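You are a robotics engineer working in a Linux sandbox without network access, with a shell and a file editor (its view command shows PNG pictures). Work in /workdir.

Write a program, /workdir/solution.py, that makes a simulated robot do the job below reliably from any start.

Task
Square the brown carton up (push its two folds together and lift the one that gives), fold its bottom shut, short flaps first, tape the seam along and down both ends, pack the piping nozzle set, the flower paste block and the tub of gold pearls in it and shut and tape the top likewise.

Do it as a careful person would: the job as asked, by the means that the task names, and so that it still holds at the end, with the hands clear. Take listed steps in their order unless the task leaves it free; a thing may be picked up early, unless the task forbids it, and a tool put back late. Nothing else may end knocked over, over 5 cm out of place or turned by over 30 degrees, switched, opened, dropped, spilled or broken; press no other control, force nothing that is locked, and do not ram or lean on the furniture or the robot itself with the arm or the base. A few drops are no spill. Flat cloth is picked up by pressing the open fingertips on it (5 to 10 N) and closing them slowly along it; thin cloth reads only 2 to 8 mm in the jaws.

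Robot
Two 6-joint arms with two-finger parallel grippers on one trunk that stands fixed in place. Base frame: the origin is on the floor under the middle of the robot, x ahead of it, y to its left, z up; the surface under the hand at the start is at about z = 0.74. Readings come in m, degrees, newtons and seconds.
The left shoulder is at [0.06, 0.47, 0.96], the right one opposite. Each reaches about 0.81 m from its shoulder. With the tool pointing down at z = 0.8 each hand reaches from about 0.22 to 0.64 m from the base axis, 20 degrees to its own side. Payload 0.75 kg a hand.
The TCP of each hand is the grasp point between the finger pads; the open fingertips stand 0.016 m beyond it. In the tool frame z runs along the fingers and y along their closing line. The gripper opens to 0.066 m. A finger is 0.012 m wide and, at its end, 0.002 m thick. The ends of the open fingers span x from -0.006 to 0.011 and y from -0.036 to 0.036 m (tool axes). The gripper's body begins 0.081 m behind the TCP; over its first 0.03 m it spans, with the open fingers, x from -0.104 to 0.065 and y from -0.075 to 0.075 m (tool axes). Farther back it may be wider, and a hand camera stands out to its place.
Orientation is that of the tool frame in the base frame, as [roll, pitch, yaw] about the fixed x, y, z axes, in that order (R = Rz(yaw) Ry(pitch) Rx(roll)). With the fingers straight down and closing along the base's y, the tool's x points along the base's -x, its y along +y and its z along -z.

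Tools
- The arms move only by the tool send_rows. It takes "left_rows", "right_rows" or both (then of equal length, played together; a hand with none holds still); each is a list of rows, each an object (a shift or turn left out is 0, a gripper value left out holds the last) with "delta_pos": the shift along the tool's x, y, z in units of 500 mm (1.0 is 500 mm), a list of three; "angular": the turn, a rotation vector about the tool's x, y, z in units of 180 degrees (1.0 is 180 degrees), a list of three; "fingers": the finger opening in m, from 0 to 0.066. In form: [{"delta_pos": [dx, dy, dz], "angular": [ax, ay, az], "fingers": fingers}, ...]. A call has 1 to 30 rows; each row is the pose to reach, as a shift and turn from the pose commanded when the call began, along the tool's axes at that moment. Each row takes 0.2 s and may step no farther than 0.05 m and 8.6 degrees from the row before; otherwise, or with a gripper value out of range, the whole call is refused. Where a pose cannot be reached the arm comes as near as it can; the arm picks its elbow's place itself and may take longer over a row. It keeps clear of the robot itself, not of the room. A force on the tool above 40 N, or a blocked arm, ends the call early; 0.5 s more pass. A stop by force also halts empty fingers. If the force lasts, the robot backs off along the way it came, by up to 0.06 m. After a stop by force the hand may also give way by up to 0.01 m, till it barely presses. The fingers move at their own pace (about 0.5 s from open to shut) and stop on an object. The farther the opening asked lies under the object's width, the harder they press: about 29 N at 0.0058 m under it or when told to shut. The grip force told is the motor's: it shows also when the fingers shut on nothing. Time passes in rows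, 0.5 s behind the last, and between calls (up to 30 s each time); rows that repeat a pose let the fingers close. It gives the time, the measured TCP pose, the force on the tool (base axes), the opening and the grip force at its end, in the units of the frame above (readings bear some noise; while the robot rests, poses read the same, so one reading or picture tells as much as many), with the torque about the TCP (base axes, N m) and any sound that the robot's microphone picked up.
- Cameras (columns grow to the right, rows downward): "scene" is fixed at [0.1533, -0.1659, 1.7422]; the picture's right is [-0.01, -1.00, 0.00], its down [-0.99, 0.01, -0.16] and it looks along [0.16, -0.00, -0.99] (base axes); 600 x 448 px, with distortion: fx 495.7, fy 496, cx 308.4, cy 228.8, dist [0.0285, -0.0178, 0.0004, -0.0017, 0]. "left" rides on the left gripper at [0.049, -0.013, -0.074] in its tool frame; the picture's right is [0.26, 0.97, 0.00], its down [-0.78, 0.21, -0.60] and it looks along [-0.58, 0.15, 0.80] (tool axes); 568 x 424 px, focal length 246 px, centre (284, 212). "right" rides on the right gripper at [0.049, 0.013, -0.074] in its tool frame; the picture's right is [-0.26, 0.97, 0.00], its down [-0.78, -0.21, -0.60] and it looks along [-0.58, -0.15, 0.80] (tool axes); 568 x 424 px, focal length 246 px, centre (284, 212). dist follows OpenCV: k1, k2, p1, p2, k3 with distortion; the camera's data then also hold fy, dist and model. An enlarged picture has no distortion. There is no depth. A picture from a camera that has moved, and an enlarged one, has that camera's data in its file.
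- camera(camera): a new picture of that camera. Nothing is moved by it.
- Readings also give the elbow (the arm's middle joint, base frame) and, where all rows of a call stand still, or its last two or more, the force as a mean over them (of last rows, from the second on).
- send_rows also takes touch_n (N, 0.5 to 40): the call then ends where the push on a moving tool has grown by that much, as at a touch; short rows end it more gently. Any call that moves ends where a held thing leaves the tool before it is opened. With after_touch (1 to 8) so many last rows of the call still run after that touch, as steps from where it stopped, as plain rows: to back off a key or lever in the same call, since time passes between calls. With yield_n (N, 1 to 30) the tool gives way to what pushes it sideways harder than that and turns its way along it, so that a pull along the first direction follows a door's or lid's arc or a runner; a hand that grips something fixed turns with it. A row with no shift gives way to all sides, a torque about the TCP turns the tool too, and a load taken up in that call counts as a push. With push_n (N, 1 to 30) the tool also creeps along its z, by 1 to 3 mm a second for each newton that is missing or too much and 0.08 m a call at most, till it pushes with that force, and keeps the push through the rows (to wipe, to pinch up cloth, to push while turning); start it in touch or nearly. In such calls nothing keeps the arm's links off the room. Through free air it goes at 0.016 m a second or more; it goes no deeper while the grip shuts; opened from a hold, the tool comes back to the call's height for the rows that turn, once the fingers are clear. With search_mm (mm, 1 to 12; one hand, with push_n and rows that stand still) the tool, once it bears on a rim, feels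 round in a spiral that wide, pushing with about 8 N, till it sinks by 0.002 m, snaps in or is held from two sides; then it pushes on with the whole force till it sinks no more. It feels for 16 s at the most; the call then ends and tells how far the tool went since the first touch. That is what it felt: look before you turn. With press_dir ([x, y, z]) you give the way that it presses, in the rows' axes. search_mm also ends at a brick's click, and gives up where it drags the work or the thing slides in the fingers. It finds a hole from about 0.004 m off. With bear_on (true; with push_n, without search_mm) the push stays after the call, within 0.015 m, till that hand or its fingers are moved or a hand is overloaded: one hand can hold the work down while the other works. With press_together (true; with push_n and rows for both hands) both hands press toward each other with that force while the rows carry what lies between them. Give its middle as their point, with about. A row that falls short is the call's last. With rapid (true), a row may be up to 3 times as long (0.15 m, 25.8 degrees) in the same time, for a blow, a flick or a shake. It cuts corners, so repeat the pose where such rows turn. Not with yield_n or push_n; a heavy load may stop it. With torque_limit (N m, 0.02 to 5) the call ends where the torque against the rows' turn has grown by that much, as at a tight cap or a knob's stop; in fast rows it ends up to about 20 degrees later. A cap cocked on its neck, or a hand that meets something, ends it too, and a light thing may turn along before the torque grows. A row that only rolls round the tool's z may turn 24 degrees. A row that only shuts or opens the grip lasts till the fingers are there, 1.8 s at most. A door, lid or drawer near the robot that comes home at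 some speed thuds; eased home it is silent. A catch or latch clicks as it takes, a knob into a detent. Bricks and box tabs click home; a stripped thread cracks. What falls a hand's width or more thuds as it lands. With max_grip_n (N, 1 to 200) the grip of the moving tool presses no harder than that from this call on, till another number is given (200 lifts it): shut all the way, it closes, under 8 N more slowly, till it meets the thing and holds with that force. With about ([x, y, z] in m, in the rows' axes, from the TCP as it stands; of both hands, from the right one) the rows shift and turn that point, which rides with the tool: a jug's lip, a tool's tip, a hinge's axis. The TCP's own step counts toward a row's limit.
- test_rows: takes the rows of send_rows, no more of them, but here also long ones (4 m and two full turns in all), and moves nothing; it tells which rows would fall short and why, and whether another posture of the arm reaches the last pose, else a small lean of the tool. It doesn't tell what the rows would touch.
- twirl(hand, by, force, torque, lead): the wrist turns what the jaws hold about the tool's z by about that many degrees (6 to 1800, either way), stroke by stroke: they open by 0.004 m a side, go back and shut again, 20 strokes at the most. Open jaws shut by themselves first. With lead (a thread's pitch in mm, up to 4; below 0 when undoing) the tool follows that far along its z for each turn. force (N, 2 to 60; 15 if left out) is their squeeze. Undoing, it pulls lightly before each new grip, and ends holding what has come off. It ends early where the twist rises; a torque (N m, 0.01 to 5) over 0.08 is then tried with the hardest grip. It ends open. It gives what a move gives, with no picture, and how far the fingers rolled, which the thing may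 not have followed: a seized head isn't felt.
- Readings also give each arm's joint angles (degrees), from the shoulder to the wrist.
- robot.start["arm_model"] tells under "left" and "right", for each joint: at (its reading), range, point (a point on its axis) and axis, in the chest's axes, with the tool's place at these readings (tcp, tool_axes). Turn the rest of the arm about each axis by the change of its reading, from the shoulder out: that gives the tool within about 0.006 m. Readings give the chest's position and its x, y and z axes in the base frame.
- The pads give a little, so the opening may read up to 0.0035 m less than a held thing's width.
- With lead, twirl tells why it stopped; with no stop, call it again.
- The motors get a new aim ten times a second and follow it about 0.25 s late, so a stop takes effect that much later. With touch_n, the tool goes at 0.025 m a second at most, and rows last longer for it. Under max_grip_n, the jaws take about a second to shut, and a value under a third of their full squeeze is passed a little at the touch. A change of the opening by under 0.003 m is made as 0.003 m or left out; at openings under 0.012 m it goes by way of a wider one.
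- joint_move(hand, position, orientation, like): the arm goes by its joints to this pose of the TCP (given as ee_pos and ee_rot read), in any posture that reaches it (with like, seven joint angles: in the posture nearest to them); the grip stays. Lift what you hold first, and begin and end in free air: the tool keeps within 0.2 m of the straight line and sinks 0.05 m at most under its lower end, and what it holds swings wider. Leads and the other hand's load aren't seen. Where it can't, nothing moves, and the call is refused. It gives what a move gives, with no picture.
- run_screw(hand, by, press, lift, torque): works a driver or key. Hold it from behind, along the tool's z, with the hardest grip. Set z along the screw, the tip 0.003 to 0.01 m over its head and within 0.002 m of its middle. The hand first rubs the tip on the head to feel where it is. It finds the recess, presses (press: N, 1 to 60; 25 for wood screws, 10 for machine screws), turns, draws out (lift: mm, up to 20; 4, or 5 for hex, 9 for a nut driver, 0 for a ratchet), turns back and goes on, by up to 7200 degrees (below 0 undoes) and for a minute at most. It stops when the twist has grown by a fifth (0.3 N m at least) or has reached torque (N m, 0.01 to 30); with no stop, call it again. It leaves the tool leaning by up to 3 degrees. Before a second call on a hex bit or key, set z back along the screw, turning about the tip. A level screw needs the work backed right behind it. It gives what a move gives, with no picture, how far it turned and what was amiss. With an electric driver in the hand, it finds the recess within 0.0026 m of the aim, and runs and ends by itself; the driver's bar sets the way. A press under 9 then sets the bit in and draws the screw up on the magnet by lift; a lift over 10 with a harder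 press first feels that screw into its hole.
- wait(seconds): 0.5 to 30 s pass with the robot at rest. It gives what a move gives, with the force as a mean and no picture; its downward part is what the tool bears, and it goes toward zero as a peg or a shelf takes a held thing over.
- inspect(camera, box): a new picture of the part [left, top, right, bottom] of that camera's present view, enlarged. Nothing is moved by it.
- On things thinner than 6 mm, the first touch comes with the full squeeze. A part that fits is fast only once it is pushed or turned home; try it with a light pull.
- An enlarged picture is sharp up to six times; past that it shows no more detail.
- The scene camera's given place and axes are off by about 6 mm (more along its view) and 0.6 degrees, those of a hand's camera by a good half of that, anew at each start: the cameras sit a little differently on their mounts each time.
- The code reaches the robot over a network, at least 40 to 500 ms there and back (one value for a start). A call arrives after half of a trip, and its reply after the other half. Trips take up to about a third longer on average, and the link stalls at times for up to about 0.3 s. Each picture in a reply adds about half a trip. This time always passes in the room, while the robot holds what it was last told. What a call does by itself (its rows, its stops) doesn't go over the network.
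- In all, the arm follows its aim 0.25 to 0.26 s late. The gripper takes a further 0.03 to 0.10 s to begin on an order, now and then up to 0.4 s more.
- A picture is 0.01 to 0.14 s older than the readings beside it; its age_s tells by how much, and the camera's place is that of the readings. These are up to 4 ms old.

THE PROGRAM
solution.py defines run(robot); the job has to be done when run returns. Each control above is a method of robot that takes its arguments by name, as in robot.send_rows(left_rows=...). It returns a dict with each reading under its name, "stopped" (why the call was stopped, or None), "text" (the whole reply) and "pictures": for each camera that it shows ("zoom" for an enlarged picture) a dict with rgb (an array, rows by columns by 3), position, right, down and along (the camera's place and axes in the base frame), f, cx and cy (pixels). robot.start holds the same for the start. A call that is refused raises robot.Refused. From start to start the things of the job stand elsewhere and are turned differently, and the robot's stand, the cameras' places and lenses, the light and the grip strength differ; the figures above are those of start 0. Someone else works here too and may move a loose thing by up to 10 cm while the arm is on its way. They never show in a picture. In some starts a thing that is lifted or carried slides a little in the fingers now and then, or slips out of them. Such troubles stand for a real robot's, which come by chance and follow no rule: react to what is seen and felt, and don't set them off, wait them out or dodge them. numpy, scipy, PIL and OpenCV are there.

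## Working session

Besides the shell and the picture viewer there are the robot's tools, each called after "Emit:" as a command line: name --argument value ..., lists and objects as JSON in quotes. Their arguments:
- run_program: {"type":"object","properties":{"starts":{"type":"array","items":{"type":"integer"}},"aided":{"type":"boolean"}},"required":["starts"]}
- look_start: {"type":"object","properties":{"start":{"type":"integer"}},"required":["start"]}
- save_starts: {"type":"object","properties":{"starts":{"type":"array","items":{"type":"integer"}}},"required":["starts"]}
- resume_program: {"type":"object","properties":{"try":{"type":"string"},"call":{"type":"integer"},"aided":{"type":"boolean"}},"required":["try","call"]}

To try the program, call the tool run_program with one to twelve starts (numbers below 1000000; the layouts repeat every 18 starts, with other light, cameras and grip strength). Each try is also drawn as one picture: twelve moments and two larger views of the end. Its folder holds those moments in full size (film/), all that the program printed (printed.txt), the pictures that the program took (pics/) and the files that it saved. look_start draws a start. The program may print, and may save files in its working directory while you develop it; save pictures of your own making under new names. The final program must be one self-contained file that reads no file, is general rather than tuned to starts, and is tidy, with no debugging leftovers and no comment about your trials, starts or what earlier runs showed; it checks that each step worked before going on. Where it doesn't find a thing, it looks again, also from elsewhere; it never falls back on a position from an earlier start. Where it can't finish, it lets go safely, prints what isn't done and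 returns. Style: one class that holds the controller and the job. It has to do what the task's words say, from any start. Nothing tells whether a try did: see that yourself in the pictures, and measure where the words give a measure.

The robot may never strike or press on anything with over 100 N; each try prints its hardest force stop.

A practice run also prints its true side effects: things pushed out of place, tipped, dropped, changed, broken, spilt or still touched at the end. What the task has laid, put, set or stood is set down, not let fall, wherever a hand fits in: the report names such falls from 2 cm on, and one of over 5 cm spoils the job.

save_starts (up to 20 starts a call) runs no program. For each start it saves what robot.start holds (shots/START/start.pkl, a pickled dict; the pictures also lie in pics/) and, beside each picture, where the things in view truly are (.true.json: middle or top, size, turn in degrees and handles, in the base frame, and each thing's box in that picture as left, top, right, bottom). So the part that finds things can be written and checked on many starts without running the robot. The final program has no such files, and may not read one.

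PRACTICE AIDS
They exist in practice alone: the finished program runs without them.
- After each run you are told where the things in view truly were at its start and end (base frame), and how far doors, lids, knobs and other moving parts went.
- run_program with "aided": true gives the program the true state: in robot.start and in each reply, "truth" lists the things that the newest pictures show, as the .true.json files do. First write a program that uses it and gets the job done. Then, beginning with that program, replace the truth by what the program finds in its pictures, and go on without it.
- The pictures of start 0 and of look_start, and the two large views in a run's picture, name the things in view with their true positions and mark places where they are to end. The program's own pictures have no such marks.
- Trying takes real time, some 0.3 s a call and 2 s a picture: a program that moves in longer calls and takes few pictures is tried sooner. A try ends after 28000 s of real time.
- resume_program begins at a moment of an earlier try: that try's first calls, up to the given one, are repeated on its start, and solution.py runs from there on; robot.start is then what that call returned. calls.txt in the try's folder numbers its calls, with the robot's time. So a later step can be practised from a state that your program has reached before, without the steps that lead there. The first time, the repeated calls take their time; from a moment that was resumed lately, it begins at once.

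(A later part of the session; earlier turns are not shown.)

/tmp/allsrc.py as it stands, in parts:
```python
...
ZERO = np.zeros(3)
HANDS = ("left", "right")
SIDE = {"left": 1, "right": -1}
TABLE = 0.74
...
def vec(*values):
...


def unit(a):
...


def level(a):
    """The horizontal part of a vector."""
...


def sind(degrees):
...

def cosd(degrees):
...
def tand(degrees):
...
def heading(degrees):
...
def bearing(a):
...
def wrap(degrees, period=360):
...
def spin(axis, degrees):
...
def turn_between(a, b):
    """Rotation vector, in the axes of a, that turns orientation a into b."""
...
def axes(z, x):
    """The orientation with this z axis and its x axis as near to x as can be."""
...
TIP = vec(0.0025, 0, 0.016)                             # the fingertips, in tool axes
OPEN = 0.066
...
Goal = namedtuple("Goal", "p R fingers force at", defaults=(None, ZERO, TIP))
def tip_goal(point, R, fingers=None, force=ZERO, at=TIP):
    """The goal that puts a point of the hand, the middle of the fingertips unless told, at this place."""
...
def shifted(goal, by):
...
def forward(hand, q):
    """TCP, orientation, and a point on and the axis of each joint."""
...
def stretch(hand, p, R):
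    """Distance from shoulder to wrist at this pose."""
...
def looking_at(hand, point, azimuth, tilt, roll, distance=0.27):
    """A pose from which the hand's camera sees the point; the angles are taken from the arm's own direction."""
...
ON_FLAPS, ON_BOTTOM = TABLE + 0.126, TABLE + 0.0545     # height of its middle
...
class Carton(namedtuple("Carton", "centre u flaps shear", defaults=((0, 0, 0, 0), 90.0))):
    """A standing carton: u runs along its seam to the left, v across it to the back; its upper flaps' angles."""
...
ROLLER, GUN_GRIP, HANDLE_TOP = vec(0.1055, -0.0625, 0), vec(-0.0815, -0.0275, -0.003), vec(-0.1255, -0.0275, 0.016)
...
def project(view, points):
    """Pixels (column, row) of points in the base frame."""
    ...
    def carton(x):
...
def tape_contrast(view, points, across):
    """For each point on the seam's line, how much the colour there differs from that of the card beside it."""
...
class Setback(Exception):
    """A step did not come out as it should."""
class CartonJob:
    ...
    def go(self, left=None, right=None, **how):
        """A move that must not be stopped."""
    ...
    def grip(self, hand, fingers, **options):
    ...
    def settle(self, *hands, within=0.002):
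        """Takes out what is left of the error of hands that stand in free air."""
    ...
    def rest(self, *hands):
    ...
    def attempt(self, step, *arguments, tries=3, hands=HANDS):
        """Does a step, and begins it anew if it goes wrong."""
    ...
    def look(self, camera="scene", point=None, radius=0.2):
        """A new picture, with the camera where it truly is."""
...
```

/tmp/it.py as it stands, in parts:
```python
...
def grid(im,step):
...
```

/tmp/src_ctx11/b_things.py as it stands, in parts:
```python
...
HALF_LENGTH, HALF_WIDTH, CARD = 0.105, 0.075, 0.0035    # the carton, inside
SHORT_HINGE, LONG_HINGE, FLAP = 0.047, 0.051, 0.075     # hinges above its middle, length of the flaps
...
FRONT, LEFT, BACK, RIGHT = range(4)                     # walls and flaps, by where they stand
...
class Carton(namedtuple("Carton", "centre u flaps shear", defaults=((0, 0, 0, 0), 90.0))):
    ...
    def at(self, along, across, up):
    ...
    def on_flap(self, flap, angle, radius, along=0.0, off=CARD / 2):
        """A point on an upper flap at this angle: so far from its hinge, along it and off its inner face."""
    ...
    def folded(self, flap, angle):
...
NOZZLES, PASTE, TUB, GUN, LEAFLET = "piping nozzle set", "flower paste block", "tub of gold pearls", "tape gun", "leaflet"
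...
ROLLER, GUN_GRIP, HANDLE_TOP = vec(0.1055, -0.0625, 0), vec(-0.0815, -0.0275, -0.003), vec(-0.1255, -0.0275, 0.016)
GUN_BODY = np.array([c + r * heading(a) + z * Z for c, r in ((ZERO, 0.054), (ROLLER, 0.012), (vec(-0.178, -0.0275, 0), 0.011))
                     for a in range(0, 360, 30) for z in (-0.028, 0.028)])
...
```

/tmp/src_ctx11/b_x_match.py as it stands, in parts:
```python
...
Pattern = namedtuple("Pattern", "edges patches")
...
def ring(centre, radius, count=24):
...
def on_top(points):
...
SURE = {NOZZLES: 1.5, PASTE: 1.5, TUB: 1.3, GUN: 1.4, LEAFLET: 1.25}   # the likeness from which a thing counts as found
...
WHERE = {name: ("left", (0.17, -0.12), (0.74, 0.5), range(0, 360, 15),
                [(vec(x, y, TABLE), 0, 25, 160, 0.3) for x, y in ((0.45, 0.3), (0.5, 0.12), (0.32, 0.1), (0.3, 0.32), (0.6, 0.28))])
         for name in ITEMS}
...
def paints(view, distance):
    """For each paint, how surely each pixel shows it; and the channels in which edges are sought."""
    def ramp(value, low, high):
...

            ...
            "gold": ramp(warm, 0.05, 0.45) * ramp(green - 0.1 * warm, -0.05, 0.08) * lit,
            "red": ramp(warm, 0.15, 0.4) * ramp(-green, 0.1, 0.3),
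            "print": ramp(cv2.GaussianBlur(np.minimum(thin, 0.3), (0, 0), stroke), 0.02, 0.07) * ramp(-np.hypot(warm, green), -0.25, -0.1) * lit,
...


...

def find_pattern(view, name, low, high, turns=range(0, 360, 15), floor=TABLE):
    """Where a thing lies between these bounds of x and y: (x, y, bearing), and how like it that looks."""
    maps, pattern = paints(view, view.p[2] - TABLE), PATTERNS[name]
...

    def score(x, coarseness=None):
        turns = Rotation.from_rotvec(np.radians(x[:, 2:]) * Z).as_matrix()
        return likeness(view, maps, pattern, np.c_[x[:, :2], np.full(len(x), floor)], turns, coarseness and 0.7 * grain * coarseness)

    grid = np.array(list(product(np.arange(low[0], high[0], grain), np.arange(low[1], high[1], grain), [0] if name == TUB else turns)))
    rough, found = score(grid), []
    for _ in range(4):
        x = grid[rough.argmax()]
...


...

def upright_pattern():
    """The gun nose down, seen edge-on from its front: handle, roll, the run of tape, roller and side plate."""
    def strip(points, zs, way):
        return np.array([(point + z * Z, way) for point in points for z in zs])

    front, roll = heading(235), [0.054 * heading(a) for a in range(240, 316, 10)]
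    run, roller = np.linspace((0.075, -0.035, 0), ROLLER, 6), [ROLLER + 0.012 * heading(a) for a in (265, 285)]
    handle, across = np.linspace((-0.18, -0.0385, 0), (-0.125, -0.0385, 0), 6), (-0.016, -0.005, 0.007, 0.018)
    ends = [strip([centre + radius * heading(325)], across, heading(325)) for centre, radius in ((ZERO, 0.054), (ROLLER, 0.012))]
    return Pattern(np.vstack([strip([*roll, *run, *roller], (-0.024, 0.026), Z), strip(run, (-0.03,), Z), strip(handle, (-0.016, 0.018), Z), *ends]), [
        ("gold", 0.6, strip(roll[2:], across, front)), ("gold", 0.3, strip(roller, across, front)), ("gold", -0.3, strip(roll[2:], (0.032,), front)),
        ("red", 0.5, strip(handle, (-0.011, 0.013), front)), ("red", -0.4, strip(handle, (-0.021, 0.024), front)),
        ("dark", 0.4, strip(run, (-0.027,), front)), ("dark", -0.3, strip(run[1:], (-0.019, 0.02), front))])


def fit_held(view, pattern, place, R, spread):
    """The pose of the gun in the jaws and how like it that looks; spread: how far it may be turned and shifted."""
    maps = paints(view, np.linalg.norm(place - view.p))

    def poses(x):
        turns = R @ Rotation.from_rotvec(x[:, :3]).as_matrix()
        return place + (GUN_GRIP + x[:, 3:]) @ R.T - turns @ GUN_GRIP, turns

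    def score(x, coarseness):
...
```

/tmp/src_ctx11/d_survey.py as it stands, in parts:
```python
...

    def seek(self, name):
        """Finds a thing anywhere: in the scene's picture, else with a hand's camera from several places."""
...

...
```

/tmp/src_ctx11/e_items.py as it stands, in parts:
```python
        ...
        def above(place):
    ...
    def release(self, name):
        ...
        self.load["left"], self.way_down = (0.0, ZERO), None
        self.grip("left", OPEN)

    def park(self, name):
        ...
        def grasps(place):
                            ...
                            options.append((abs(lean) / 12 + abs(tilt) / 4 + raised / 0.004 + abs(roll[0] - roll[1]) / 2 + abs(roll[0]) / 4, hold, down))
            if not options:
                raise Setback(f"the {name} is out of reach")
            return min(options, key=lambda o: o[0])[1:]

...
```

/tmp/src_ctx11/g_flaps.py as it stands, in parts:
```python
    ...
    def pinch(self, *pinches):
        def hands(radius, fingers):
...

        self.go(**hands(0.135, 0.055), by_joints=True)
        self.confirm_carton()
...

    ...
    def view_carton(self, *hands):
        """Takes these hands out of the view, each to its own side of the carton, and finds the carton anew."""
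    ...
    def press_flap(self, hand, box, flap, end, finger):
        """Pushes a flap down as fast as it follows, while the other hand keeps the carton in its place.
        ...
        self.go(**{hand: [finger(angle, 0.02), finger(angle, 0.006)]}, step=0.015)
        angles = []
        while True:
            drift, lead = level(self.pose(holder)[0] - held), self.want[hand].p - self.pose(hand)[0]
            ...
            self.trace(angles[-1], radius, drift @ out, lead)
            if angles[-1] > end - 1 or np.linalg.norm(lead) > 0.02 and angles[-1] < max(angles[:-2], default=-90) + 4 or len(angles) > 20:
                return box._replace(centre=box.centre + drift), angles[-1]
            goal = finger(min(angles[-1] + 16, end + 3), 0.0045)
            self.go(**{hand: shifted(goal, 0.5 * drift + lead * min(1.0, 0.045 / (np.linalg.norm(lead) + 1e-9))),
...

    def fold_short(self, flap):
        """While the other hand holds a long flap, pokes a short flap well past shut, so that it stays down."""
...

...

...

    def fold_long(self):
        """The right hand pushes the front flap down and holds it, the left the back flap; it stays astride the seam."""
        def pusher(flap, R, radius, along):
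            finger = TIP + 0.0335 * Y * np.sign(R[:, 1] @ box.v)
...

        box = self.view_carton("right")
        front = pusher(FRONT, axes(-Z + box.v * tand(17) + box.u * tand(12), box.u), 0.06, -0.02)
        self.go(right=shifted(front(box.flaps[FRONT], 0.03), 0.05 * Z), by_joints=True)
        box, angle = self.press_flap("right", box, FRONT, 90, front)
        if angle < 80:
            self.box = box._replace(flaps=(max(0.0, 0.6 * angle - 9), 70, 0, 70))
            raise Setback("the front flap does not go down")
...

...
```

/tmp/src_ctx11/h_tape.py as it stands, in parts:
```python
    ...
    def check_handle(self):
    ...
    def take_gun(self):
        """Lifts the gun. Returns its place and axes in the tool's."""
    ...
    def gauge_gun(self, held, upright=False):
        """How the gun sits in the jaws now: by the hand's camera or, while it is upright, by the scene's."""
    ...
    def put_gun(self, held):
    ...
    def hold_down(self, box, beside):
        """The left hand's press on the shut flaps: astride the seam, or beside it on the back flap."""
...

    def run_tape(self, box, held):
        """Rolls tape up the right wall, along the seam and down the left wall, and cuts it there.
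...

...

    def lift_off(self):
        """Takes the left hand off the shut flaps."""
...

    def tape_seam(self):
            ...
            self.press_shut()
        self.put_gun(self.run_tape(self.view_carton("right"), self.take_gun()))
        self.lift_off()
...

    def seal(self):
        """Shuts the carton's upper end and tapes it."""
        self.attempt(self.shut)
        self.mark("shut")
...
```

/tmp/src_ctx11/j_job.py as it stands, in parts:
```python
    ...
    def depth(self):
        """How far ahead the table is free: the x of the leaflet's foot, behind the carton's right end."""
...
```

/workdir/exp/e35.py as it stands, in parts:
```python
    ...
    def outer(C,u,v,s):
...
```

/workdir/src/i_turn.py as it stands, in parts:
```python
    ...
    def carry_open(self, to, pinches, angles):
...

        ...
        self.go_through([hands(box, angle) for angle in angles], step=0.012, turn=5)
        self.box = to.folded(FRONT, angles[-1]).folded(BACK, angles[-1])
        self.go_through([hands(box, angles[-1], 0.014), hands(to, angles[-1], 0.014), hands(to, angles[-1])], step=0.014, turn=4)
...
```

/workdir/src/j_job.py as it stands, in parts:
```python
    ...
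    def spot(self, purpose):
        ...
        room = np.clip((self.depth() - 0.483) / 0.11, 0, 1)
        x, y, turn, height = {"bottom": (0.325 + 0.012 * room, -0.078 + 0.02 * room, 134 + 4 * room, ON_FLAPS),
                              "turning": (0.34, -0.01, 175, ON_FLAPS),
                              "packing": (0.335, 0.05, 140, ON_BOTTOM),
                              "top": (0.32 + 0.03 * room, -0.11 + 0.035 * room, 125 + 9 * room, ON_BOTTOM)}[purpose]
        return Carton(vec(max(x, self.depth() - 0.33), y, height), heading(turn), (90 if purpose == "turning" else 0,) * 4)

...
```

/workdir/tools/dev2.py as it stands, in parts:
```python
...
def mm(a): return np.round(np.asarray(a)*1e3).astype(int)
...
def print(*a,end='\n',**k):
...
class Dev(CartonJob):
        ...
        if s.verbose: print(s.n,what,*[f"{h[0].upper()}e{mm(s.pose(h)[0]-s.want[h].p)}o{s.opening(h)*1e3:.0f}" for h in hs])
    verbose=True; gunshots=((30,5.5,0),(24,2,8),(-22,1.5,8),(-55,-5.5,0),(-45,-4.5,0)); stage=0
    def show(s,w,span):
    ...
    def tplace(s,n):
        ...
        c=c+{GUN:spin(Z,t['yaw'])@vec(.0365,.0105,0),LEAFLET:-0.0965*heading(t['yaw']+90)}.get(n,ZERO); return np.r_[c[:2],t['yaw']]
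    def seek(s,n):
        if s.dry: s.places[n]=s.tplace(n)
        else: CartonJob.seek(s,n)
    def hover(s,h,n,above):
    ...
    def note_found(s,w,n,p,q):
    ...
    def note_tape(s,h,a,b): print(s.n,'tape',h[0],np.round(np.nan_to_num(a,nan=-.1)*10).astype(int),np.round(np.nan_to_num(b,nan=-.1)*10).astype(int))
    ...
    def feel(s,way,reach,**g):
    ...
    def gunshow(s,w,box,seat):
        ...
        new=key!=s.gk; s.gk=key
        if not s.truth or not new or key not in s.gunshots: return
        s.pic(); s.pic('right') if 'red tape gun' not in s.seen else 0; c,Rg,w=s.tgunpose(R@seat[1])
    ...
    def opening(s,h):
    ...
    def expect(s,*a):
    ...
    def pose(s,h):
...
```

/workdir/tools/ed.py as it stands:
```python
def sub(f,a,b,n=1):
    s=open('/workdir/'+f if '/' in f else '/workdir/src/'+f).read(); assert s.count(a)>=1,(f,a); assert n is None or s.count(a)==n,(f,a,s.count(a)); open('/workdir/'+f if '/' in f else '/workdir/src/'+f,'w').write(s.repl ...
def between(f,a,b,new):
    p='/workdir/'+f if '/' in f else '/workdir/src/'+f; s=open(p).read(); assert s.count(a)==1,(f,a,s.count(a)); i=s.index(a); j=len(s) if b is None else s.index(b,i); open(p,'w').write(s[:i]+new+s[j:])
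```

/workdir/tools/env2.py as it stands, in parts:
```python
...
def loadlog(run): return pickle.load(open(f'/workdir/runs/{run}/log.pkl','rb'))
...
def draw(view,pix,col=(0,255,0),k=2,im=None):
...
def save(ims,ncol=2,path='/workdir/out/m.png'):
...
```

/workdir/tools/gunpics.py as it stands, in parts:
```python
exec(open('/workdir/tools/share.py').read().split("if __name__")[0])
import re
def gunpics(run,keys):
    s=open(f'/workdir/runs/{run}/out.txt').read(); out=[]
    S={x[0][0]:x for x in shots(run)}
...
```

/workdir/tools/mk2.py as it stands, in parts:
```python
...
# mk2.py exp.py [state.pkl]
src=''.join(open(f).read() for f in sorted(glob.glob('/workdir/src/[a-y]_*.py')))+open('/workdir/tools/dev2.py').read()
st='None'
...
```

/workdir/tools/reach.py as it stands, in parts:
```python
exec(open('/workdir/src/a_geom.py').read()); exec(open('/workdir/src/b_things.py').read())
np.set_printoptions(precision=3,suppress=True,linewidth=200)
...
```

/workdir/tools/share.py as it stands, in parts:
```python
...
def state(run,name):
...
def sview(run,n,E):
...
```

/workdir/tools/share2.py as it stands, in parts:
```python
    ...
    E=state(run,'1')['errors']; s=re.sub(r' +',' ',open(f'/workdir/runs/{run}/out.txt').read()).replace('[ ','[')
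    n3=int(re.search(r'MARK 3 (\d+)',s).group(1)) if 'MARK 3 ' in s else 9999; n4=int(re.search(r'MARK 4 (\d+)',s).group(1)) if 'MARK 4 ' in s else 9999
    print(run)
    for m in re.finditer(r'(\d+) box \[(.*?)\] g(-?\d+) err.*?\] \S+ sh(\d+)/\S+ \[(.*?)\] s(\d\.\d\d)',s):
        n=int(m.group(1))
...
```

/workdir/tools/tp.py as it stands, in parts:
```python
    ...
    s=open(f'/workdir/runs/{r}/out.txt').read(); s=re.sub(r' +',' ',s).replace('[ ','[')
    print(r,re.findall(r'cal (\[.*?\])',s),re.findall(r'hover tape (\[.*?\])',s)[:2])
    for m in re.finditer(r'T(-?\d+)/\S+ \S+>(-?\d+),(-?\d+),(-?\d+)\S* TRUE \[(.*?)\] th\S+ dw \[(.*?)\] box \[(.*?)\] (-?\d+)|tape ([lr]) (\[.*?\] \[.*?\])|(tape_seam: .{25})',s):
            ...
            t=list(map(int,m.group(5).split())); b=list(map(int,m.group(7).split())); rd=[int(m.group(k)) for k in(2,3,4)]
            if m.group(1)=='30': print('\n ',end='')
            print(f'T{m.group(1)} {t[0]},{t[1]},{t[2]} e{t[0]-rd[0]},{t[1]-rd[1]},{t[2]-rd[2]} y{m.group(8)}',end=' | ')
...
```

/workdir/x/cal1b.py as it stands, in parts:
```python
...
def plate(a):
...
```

```bash
cd /workdir && python3 - <<'E'
exec(open('/workdir/tools/ed.py').read())
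sub('b_x_match.py','''def upright_pattern():
    """The gun nose down, seen edge-on from its front: handle, roll, the run of tape, roller and side plate."""
    def strip(points, zs, way):
        return np.array([(point + z * Z, way) for point in points for z in zs])

''','''def strip(points, zs, way):
    return np.array([(point + z * Z, way) for point in points for z in zs])


def roll_pattern(sight):
    """The gun's roll, seen about edge-on from this direction."""
    def arc(radius, half):
        return [radius * heading(bearing(sight) + a) for a in np.linspace(-half, half, 13)]

    across, face = (-0.018, -0.006, 0.007, 0.02), sight[2] > 0.12
    ends = [strip([0.054 * heading(bearing(sight) + a)], across, heading(bearing(sight) + a)) for a in (-90, 90)]
    hub = [ring(0.026 * Z, 0.0375, 14)] if face else []
    return Pattern(np.vstack([strip(arc(0.054, 70), (-0.024, 0.026), Z), *ends, *hub]), [
        ("orange", 1.0, strip(arc(0.054, 70), across, sight)), ("orange", -0.5, strip(arc(0.054, 50), (-0.03,), sight)),
        ("red", 0.5, on_top(ring(0.026 * Z, 0.028, 12)[:, 0])) if face else ("orange", -0.5, strip(arc(0.054, 50), (0.036,), sight))])


def upright_pattern():
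    """The gun nose down, seen edge-on from its front: handle, roll, the run of tape, roller and side plate."""
''')
sub('b_x_match.py','''            "red": ramp''','''            "orange": ramp(warm, 0.45, 0.9) * ramp(green, -0.1, 0.05) * lit,
            "red": ramp''')
E
cat > tools/rollchk.py <<'E'
exec(open('/workdir/tools/gunpics.py').read().split("if __name__")[0])
import time
ims=[]
for run in sys.argv[1:]:
    E=state(run,'1')['errors']; log=loadlog(run); s=re.sub(r' +',' ',open(f'/workdir/runs/{run}/out.txt').read()).replace('[ ','[')
    boxes=[(int(m.group(1)),m) for m in re.finditer(r'(\d+) box \[(.*?)\] g(-?\d+) err',s)]; n4=int(re.search(r'MARK 4 (\d+)',s).group(1)) if 'MARK 4 ' in s else 9999
    for n,k,(l,f),t in gunpics(run,(-55,)):
        m=[b for b in boxes if b[0]<n][-1][1]; box=Carton(vec(*[float(x)/1e3 for x in m.group(2).split()],ON_BOTTOM if n>n4 else ON_FLAPS),heading(int(m.group(3))+90))
        e=[x for x in log if x[0]==n-1][0]; G=Goal(*e[4]['right']); p,R=forward('right',np.radians(np.delete(e[3]['right_joint angles'],2))+E['right'][:6])[:2]
        nose, back = box.u * sind(k) - Z * cosd(k), -box.u * cosd(k) - Z * sind(k); turn=R@G.R.T@np.column_stack([nose,back,np.cross(nose,back)]); place=p+R@G.at-turn@ROLLER
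        v=sview(run,n,E); M=np.array([box.u,box.v,Z]); rd=M@(p+R@G.at-box.centre); place=place+(t[2]/1e3-rd[2])*Z
        big=v._replace(rgb=cv2.resize(v.rgb,None,fx=2,fy=2,interpolation=cv2.INTER_CUBIC),f=v.f*2,centre=v.centre*2)
        pat=roll_pattern(unit(turn.T@(v.p-place))); t0=time.process_time()
        fp,fR,q=fit_held(big,pat,place,turn,vec(.015,.015,.015,.008,.008,.012))
        fd=M@(fp+fR@ROLLER-box.centre); print(run[4:],n,'read',mm(rd),'found',mm(fd),'true',t,'q%.2f'%q,'%.1fs'%(time.process_time()-t0),np.round(np.degrees(turn_between(turn,fR))))
        c=project(big,fp).astype(int); im=draw(big,project(big,fp+pat.edges[:,0]@fR.T),k=1); ims.append(np.pad(im,((120,120),(120,120),(0,0)))[c[1]:c[1]+240,c[0]:c[0]+240])
save(ims,5)
E
python3 -W ignore tools/rollchk.py 058_start0 058_start3 058_start7 058_start8 058_start13
```

```text
Traceback (most recent call last):
  File "/workdir/tools/rollchk.py", line 1, in <module>
    exec(open('/workdir/tools/gunpics.py').read().split("if __name__")[0])
    ~~~~^^^^^^^^^^^^^^^^^^^^^^^^^^^^^^^^^^^^^^^^^^^^^^^^^^^^^^^^^^^^^^^^^^
  File "<string>", line 1
    exec(open('/workdir/tools/share.py').read().split("
                                                      ^
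SyntaxError: unterminated string literal (detected at line 1)
```

```bash
cd /workdir && sed -i '1s/.*/exec(open("\/workdir\/tools\/gunpics.py").read().rsplit("\\nif __name__",1)[0])/' tools/rollchk.py && python3 -W ignore tools/rollchk.py 058_start0 058_start3 058_start7 058_start8 058_start13
```

```text
start0 284 read [106  -3  31] found [112 -13  18] true [122. -13.  23.] q0.91 0.5s [ 1. -0. -1.]
start0 547 read [110  -6  -2] found [114 -12  -9] true [120. -11.  -5.] q1.46 0.5s [-0.  0.  0.]
start0 627 read [109  -7  -3] found [111 -11 -11] true [121. -10.  -5.] q1.54 0.5s [ 0. -0. -0.]
start0 708 read [104  -6 -14] found [111 -15 -23] true [121. -12. -21.] q1.23 0.5s [ 3.  0. -0.]
start3 303 read [106  -4  40] found [116 -10  23] true [121. -10.  29.] q1.73 0.5s [ 0. -1. -0.]
start3 556 read [104  -6  13] found [112  -8  -3] true [121. -10.   7.] q1.76 0.4s [ 0. -0. -0.]
start7 306 read [110  -7  37] found [111  -5  20] true [122.  -5.  27.] q1.83 0.5s [ 1. -0. -0.]
start7 450 read [111  -4  41] found [116 -16  21] true [121. -19.  30.] q1.64 0.4s [ 1. -2. -0.]
start8 292 read [112  -5  37] found [114   1  22] true [122.   3.  26.] q2.26 0.5s [-1. -0. -0.]
start13 281 read [111  -6  41] found [111  10  18] true [121.  10.  27.] q1.83 0.5s [-1.  1. -0.]
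```

View /workdir/out/m.png

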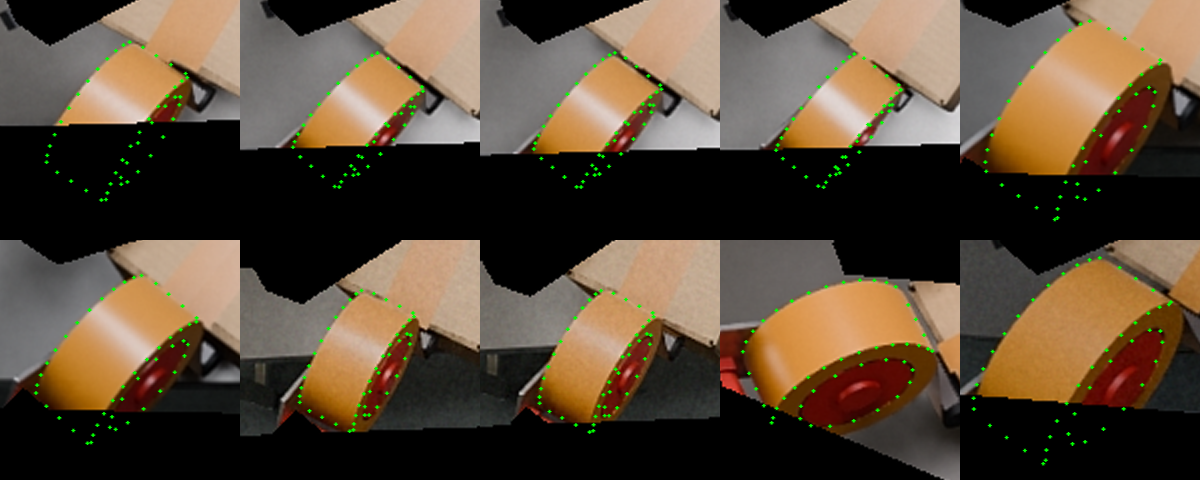

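```bash
cd /workdir && python3 - <<'E'
exec(open('/workdir/tools/ed.py').read())
between('h_tape.py','    def run_tape(self, box, held):','    def lift_off(self):','''    def roller_goal(self, seat, along, up, tilt, push=0.0, press=0.0):
        """The hand's goal that has the gun's roller over the seam's line; seat: the roller's place and the gun's axes in the tool's."""
        box = self.box
        nose, back = box.u * sind(tilt) - Z * cosd(tilt), -box.u * cosd(tilt) - Z * sind(tilt)
        R = np.column_stack([nose, back, np.cross(nose, back)]) @ seat[1].T
        return tip_goal(box.at(along, 0, up), R, None, push * box.u - press * Z, seat[0])

    def sight_roll(self, held):
        """Corrects the gun's place in the hand by where the scene's camera sees its roll, while the roller is on the flaps."""
        p, R = self.pose("right")
        place, turn = p + R @ held[0], R @ held[1]
        start = place + (self.box.centre[2] + ROLLING - (place + turn @ ROLLER)[2]) * Z
        view = self.look("scene", start, 0.12)
        seen, seen_turn, quality = fit_held(view, roll_pattern(unit((view.p - start) @ turn)), start, turn,
                                            vec(0.015, 0.015, 0.015, 0.008, 0.008, 0.012))
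        off = level(seen + seen_turn @ ROLLER - place - turn @ ROLLER)
        self.note_roll(off, quality)
        return (held[0] + off @ R, held[1]) if quality > 0.8 and np.linalg.norm(off) < 0.035 else held

    def run_tape(self, held):
        """Rolls tape up the right wall, along the seam and down the left wall, and cuts it there."""
        def seat():
            """A push on a wall twists the handle in the jaws, and spreads them."""
            R = held[1] @ spin(Z, sense * np.clip(4500 * (self.opening("right") - shut), 0, 10))
            return held[0] + held[1] @ GUN_GRIP + R @ (ROLLER - GUN_GRIP), R

        def roller(*where):
            return shifted(self.roller_goal(seat(), *where), aside * box.v)

        def roll(*where, step=0.007, turn=5):
            """Steers for the seam. Returns where the roller has got to, along it and above the carton's middle."""
            nonlocal aside
            self.go(right=roller(*where), step=step, turn=turn)
            p, R = self.pose("right")
            along, across, up = np.array([box.u, box.v, Z]) @ (p + R @ seat()[0] - box.centre)
            aside = np.clip(aside - 0.3 * across, -0.012, 0.012)
            self.gunshow(where, box, seat())
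            return along, up

        def touch(along, up, tilt, way):
            """Feels along a way for the carton. Returns how far that was."""
            return self.feel(way, 0.06, right=roller(along, up, tilt))["right"]

        box, wall, top = self.box, HALF_LENGTH + CARD + 0.012, ROLLING
        sense, shut, aside = 0, self.opening("right"), 0.0
        self.go(right=roller(-0.14, 0.085, 24), by_joints=True, turn=6, rest=1)
        self.check_handle()
        held = self.gauge_gun(self.gauge_gun(held), upright=True)
        shut = self.opening("right")
        lean = next((tilt for tilt in (30, 26, 22, 18) if stretch("right", *roller(-wall - 0.01, 0.05, tilt)[:2]) < 0.57), 15)
        self.go(right=[roller(-wall - 0.022, 0.04, lean - 2), roller(-wall - 0.02, 0.004, lean)], step=0.015)

        first, sense = touch(-wall - 0.016, 0.004, lean, box.u) - wall - 0.016, 1
        for push in (3, 4.5, 5.5):
            along, up = roll(first, 0.004, lean, push)
        climb = [along]
        for aim in np.arange(0.018, top + 0.04, 0.008):
            along, up = roll(first, aim, lean, 5.5 if up < top - 0.034 else 3.5)
            if along > np.median(climb) + 0.011:
                break
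            climb.append(along)
        else:
            raise Setback("the roller does not get over the edge")
        along, sense = np.clip(along, np.median(climb) + 0.03, np.median(climb) + 0.04), 0
        up = max(up, top + 0.008)
        top = up - touch(along, up, lean - 2, -Z)
        along, top = roll(along + 0.002, top, lean - 3, 1.5, 5)
        self.expect(top > LONG_HINGE - 0.004, "the roller slid off the edge")
        along, top = roll(along + 0.004, top, lean - 6, 2, 8)
        along, top = roll(-0.04, top, 8, 1.5, 8)
        roll(-0.04, top, 8, 0, 8)

        beside = self.hold_down(box, True)
        self.go(left=[Goal(self.want["left"].p + 0.02 * Z, self.want["left"].R), shifted(beside._replace(force=ZERO), 0.025 * Z)], step=0.02)
        self.go(left=beside, step=0.01)
        for along, tilt in ((-0.025, -12), (-0.012, -34), (0, -55)):
            top = roll(along, top, tilt, 0.5, 7.5)[1]
        held = self.sight_roll(held)
        for along in (0.025, 0.045, 0.065):
            top = roll(along, top, -55, 0.5, 7)[1]
        for aim in np.r_[0.08, np.arange(0.092, 0.165, 0.006)]:
            along, up = roll(aim, top - np.clip(aim - 0.112, 0, 0.016), -55, 0, 5.5)
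            if up < top - 0.013:
                break
        else:
            raise Setback("the roller does not get over the far edge")

        along = roll(along, top - 0.024, -55)[0]
        last, sense = along - touch(along, top - 0.024, -55, -box.u), -1
        for down, push in ((0.026, -3), (0.026, -4.5), (0.026, -5.5), (0.038, -5.5), (0.05, -5.5), (0.064, -5.5)):
            roll(last, top - down, -55, push)
        self.heard = ""
        for tilt in (-45, -38, -31, -24):
            roll(last, top - 0.064, tilt, -4.5, turn=3)
            if "snap" in self.heard:
                break
        sense = 0
        self.go(right=[roller(0.145, 0.01, -30), roller(0.15, 0.1, -25), roller(0.05, 0.15, -15), roller(-0.1, 0.15, 5)], step=0.022)
        return held

    def check_tape(self):
        """Looks at each end of the carton with a hand's camera."""
        box, bare = self.box, []
        for hand, aside, roll in (("left", 0.0, 25), ("right", -0.06, 230)):
            m = SIDE[hand]
            camera, target = box.at(0.245 * m, aside, 0.17), box.at(0.09 * m, 0, 0.045)
            R = axes(target - camera, axes(target - camera, -Z) @ heading(roll)) @ spin(Y, 17)
            self.go(**{hand: Goal(camera - R @ vec(0.049, 0, -0.074), R, OPEN)}, by_joints=True, rest=1)
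            view = self.look(hand)
            seam = [box.at(m * along, 0, LONG_HINGE + CARD) for along in np.arange(0, 0.1, 0.012)]
            end = [box.at(m * (HALF_LENGTH + CARD), 0, up) for up in (0.042, 0.034, 0.026, 0.018)]
            self.note_tape(hand, tape_contrast(view, np.array(seam), box.v), tape_contrast(view, end[0] - np.outer(np.arange(8) * 0.008, Z), box.v))
            bare.append(np.sum(tape_contrast(view, np.array(seam + end), box.v) < 0.12))
        self.view_carton(*HANDS)
        self.expect(max(bare) < 2, "the tape does not cover the seam and both ends")

''')
sub('h_tape.py','''        self.put_gun(self.run_tape(self.view_carton("right"), self.take_gun()))''','''        self.view_carton("right")
        self.put_gun(self.run_tape(self.take_gun()))''')
sub('h_tape.py','self.attempt(self.shut)','self.attempt(self.shut, tries=4)')
sub('b_things.py','GUN_BODY = ','ROLLING = LONG_HINGE + CARD + 0.012                     # the roller on the shut flaps, above the carton\'s middle\nGUN_BODY = ')
# flaps
sub('g_flaps.py','''        angles = []
        while True:''','''        angles, stance, brace = [], self.want[holder], ZERO
        while True:''')
between('g_flaps.py','''            goal = finger(min(angles[-1] + 16, end + 3), 0.0045)''','''    def fold_short''','''            aim = min(angles[-1] + 16, end + 3)
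            fade = np.clip(cosd(aim) / cosd(angles[-1]), 0, 1) if 25 < angles[-1] < 80 else 1
            lead, brace = lead - (1 - fade) * level(lead), fade * (brace - 0.5 * drift)
            self.go(**{hand: shifted(finger(aim, 0.0045), 0.5 * drift + lead * min(1.0, 0.045 / (np.linalg.norm(lead) + 1e-9))),
                       holder: shifted(stance, brace)}, step=0.012)

''')
sub('g_flaps.py','''            if angles[-1] > end - 1 or np.linalg.norm(lead) > 0.02 and angles[-1] < max(angles[:-2], default=-90) + 4 or len(angles) > 20:''',
'''            stalled = np.linalg.norm(lead) > 0.02 and angles[-1] < max(angles[:-2], default=-90) + 4
            if angles[-1] > end - 1 or stalled or np.linalg.norm(self.now[hand + "_contact_force"]) > 26 or len(angles) > 20:''')
between('g_flaps.py','''        def pusher(flap, R, radius, along):''','''        if angle < 80:
            self.box = box._replace(flaps=(max''','''        def pusher(flap, R, radii, alongs):
            """The finger draws back as the flap goes down, so that the other one passes outside the wall."""
            finger = TIP + 0.0335 * Y * np.sign(R[:, 1] @ box.v)
            return lambda angle, off: tip_goal(
                box.on_flap(flap, angle, np.interp(angle, (25, 55), radii), np.interp(angle, (35, 80), alongs), off), R, OPEN, at=finger)

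        box = self.view_carton("right")
        front = pusher(FRONT, axes(-Z + box.v * tand(17) + box.u * tand(12), box.u), (0.06, 0.05), (0.025, -0.02))
        self.go(right=shifted(front(box.flaps[FRONT], 0.03), 0.05 * Z), by_joints=True)
        box, angle = self.press_flap("right", box, FRONT, 90, front)
''')
sub('g_flaps.py','''        self.grip("left", OPEN)
        box, angle = self.press_flap("left", box, BACK, 90, pusher(BACK, axes(-Z - box.u * tand(30), box.u), 0.047, 0.05))''','''        self.go(right=shifted(self.want["right"], 0.008 * box.v))
        self.grip("left", OPEN)
        box, angle = self.press_flap("left", box, BACK, 90, pusher(BACK, axes(-Z - box.u * tand(30), box.u), (0.047, 0.047), (0.05, 0.05)))''')
sub('g_flaps.py','self.go(**hands(0.135, 0.055), by_joints=True)','self.go(**hands(0.135, 0.062), by_joints=True)')
sub('i_turn.py','self.box = to.folded(FRONT, angles[-1]).folded(BACK, angles[-1])','self.box = to.folded(FRONT, 0.45 * angles[-1]).folded(BACK, 0.45 * angles[-1])')
sub('j_job.py','(0.325 + 0.012 * room, -0.078 + 0.02 * room, 134 + 4 * room, ON_FLAPS)','(0.325 + 0.012 * room, -0.078, 134 + 3 * room, ON_FLAPS)')
sub('j_job.py','125 + 9 * room','125 + 12 * room')
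sub('j_job.py','self.depth() - 0.33)','self.depth() - 0.343)')
# seeking
sub('b_x_match.py','''def find_pattern(view, name, low, high, turns=range(0, 360, 15), floor=TABLE):
    """Where a thing lies between these bounds of x and y: (x, y, bearing), and how like it that looks."""''','''def find_pattern(view, name, low, high, leaflet=None):
    """Where a thing lies between these bounds of x and y, but not behind the leaflet: (x, y, bearing), and how like it that looks."""''')
sub('b_x_match.py','np.full(len(x), floor)','np.full(len(x), TABLE)')
sub('b_x_match.py','''[0] if name == TUB else turns)))
    rough, found = score(grid), []
''','''[0] if name == TUB else WHERE[name][3])))
    rough, found = score(grid), []
    if leaflet is not None:
        along, behind_it = ((grid[:, :2] - leaflet[:2]) @ spin(Z, leaflet[2])[:2, :2]).T
        rough[(np.abs(along) < 0.2) & (behind_it > -0.01)] = -9
''')
between('d_survey.py','    def seek(self, name):',None,'''    def seek(self, name, closely=False):
        """Finds a thing anywhere: in the scene's picture unless told, else with a hand's camera from several places."""
        (hand, low, high, _, sights), leaflet = WHERE[name], None if name == LEAFLET else self.places[LEAFLET]
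        place, likeness = (None, 0) if closely else find_pattern(self.look(), name, low, high, leaflet)
        if name != LEAFLET and not closely:
            view = self.look("scene", vec(*place[:2], TABLE + 0.04), 0.2 if name == GUN else 0.09)
            place, likeness = find_pattern(view, name, place[:2] - 0.03, place[:2] + 0.03, leaflet)
        for sight in sights:
            if likeness > SURE[name]:
                break
            self.go(**{hand: looking_at(hand, *sight)}, by_joints=True, rest=1)
            place, likeness = find_pattern(self.look(hand), name, low, high, leaflet)
        self.note_found("seek", name, place, likeness)
        self.expect(likeness > SURE[name], f"the {name} is not seen")
        self.places[name] = place

    def hover(self, hand, name, above):
        """Takes the hand over a thing, where above(place) is its goal, till its camera shows the thing there."""
        for _ in range(4):
            before = self.places[name]
            self.go(**{hand: above(before)}, by_joints=True, rest=1)
            self.settle(hand)
            place, likeness = find_pattern(self.look(hand), name, before[:2] - 0.11, before[:2] + 0.11, self.places[LEAFLET])
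            self.note_found("hover", name, place, likeness)
            moved, turned = np.linalg.norm((place - before)[:2]), 0 if name == TUB else abs(wrap(place[2] - before[2], 180))
            if likeness > SURE[name] or likeness > SURE[name] / 2 and moved < 0.012 and turned < 6:
                self.places[name] = place
                if moved < 0.02 and turned < 15:
                    return place
            else:
                self.go(**{hand: shifted(self.want[hand], 0.08 * Z)})
                self.rest(hand)
                self.seek(name)
                if np.linalg.norm((self.places[name] - before)[:2]) < 0.008:
                    self.go(**{hand: above(self.places[name])}, by_joints=True, rest=1)
                    return self.places[name]
        raise Setback(f"the {name} does not stay in its place")
''')
sub('e_items.py','''            if not options:
''','''            if not options:
                self.seek(name, closely=True)
''')
sub('tools/dev2.py','''    def seek(s,n):
        if s.dry: s.places[n]=s.tplace(n)
        else: CartonJob.seek(s,n)''','''    def seek(s,n,closely=False):
        if s.dry: s.places[n]=s.tplace(n)
        else: CartonJob.seek(s,n,closely)
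    def sight_roll(s,held): return held if s.dry else CartonJob.sight_roll(s,held)
    def note_roll(s,off,q): print(s.n,'roll',mm([off@s.box.u,off@s.box.v]),'%.1f'%q,end=' ')''')
sub('tools/dev2.py','gunshots=((30,5.5,0),(24,2,8),(-22,1.5,8),(-55,-5.5,0),(-45,-4.5,0))','gunshots=((5.5,0),(2,8),(0.5,7),(-5.5,0),(-4.5,0))')
sub('tools/dev2.py','key not in s.gunshots','key[1:] not in s.gunshots or key==(-55,-4.5,0)')
sub('tools/tp.py',"if m.group(1)=='30':","if t[0]<-110:")
sub('tools/tp.py',"print(r,re.findall","print(r,re.findall(r'roll (\\[.*?\\] \\S+)',s),re.findall")
E
sed -i 's/^\(self\.\)\?xx//' src/*.py; python3 tools/mk2.py x/all.py && for s in 7 8; do python3 -W ignore tools/dry2.py start $s 2>&1 | tail -12 | cut -c1-250; done
```

```text
>>> 46 ['square:1346'] {'l table': -5}
>>> 47 ['square:1346'] {'l table': -5}
>>> 48 ['square:1346'] {'l table': -5}
>>> 49 ['square:1346'] {'l table': -5}
>>> 50 ['square:1346'] {'l table': -5}
>>> 51 ['square:1346'] {'l table': -5}
>>> 52 ['square:1346'] {'l table': -5}
>>> 95 ['fold_short:1499'] {'arms': 20}
>>> 116 ['fold_short:1499'] {'arms': 20}
>>> 285 ['fold_short:1499'] {'arms': 17}
>>> 306 ['fold_short:1499'] {'arms': 17}
dry ok, calls to 393 sim s 917
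>>> 53 ['square:1346'] {'l table': -6}
>>> 54 ['square:1346'] {'l table': -6}
>>> 55 ['square:1346'] {'l table': -6}
>>> 56 ['square:1346'] {'l table': -6}
>>> 57 ['square:1346'] {'l table': -6}
>>> 58 ['square:1346'] {'l table': -6}
>>> 69 ['stand_up:1382'] {'l plate': 10}
>>> 101 ['fold_short:1499'] {'arms': 20}
>>> 122 ['fold_short:1499'] {'arms': 19}
>>> 291 ['fold_short:1499'] {'arms': 17}
>>> 312 ['fold_short:1499'] {'arms': 17}
dry ok, calls to 405 sim s 929
```

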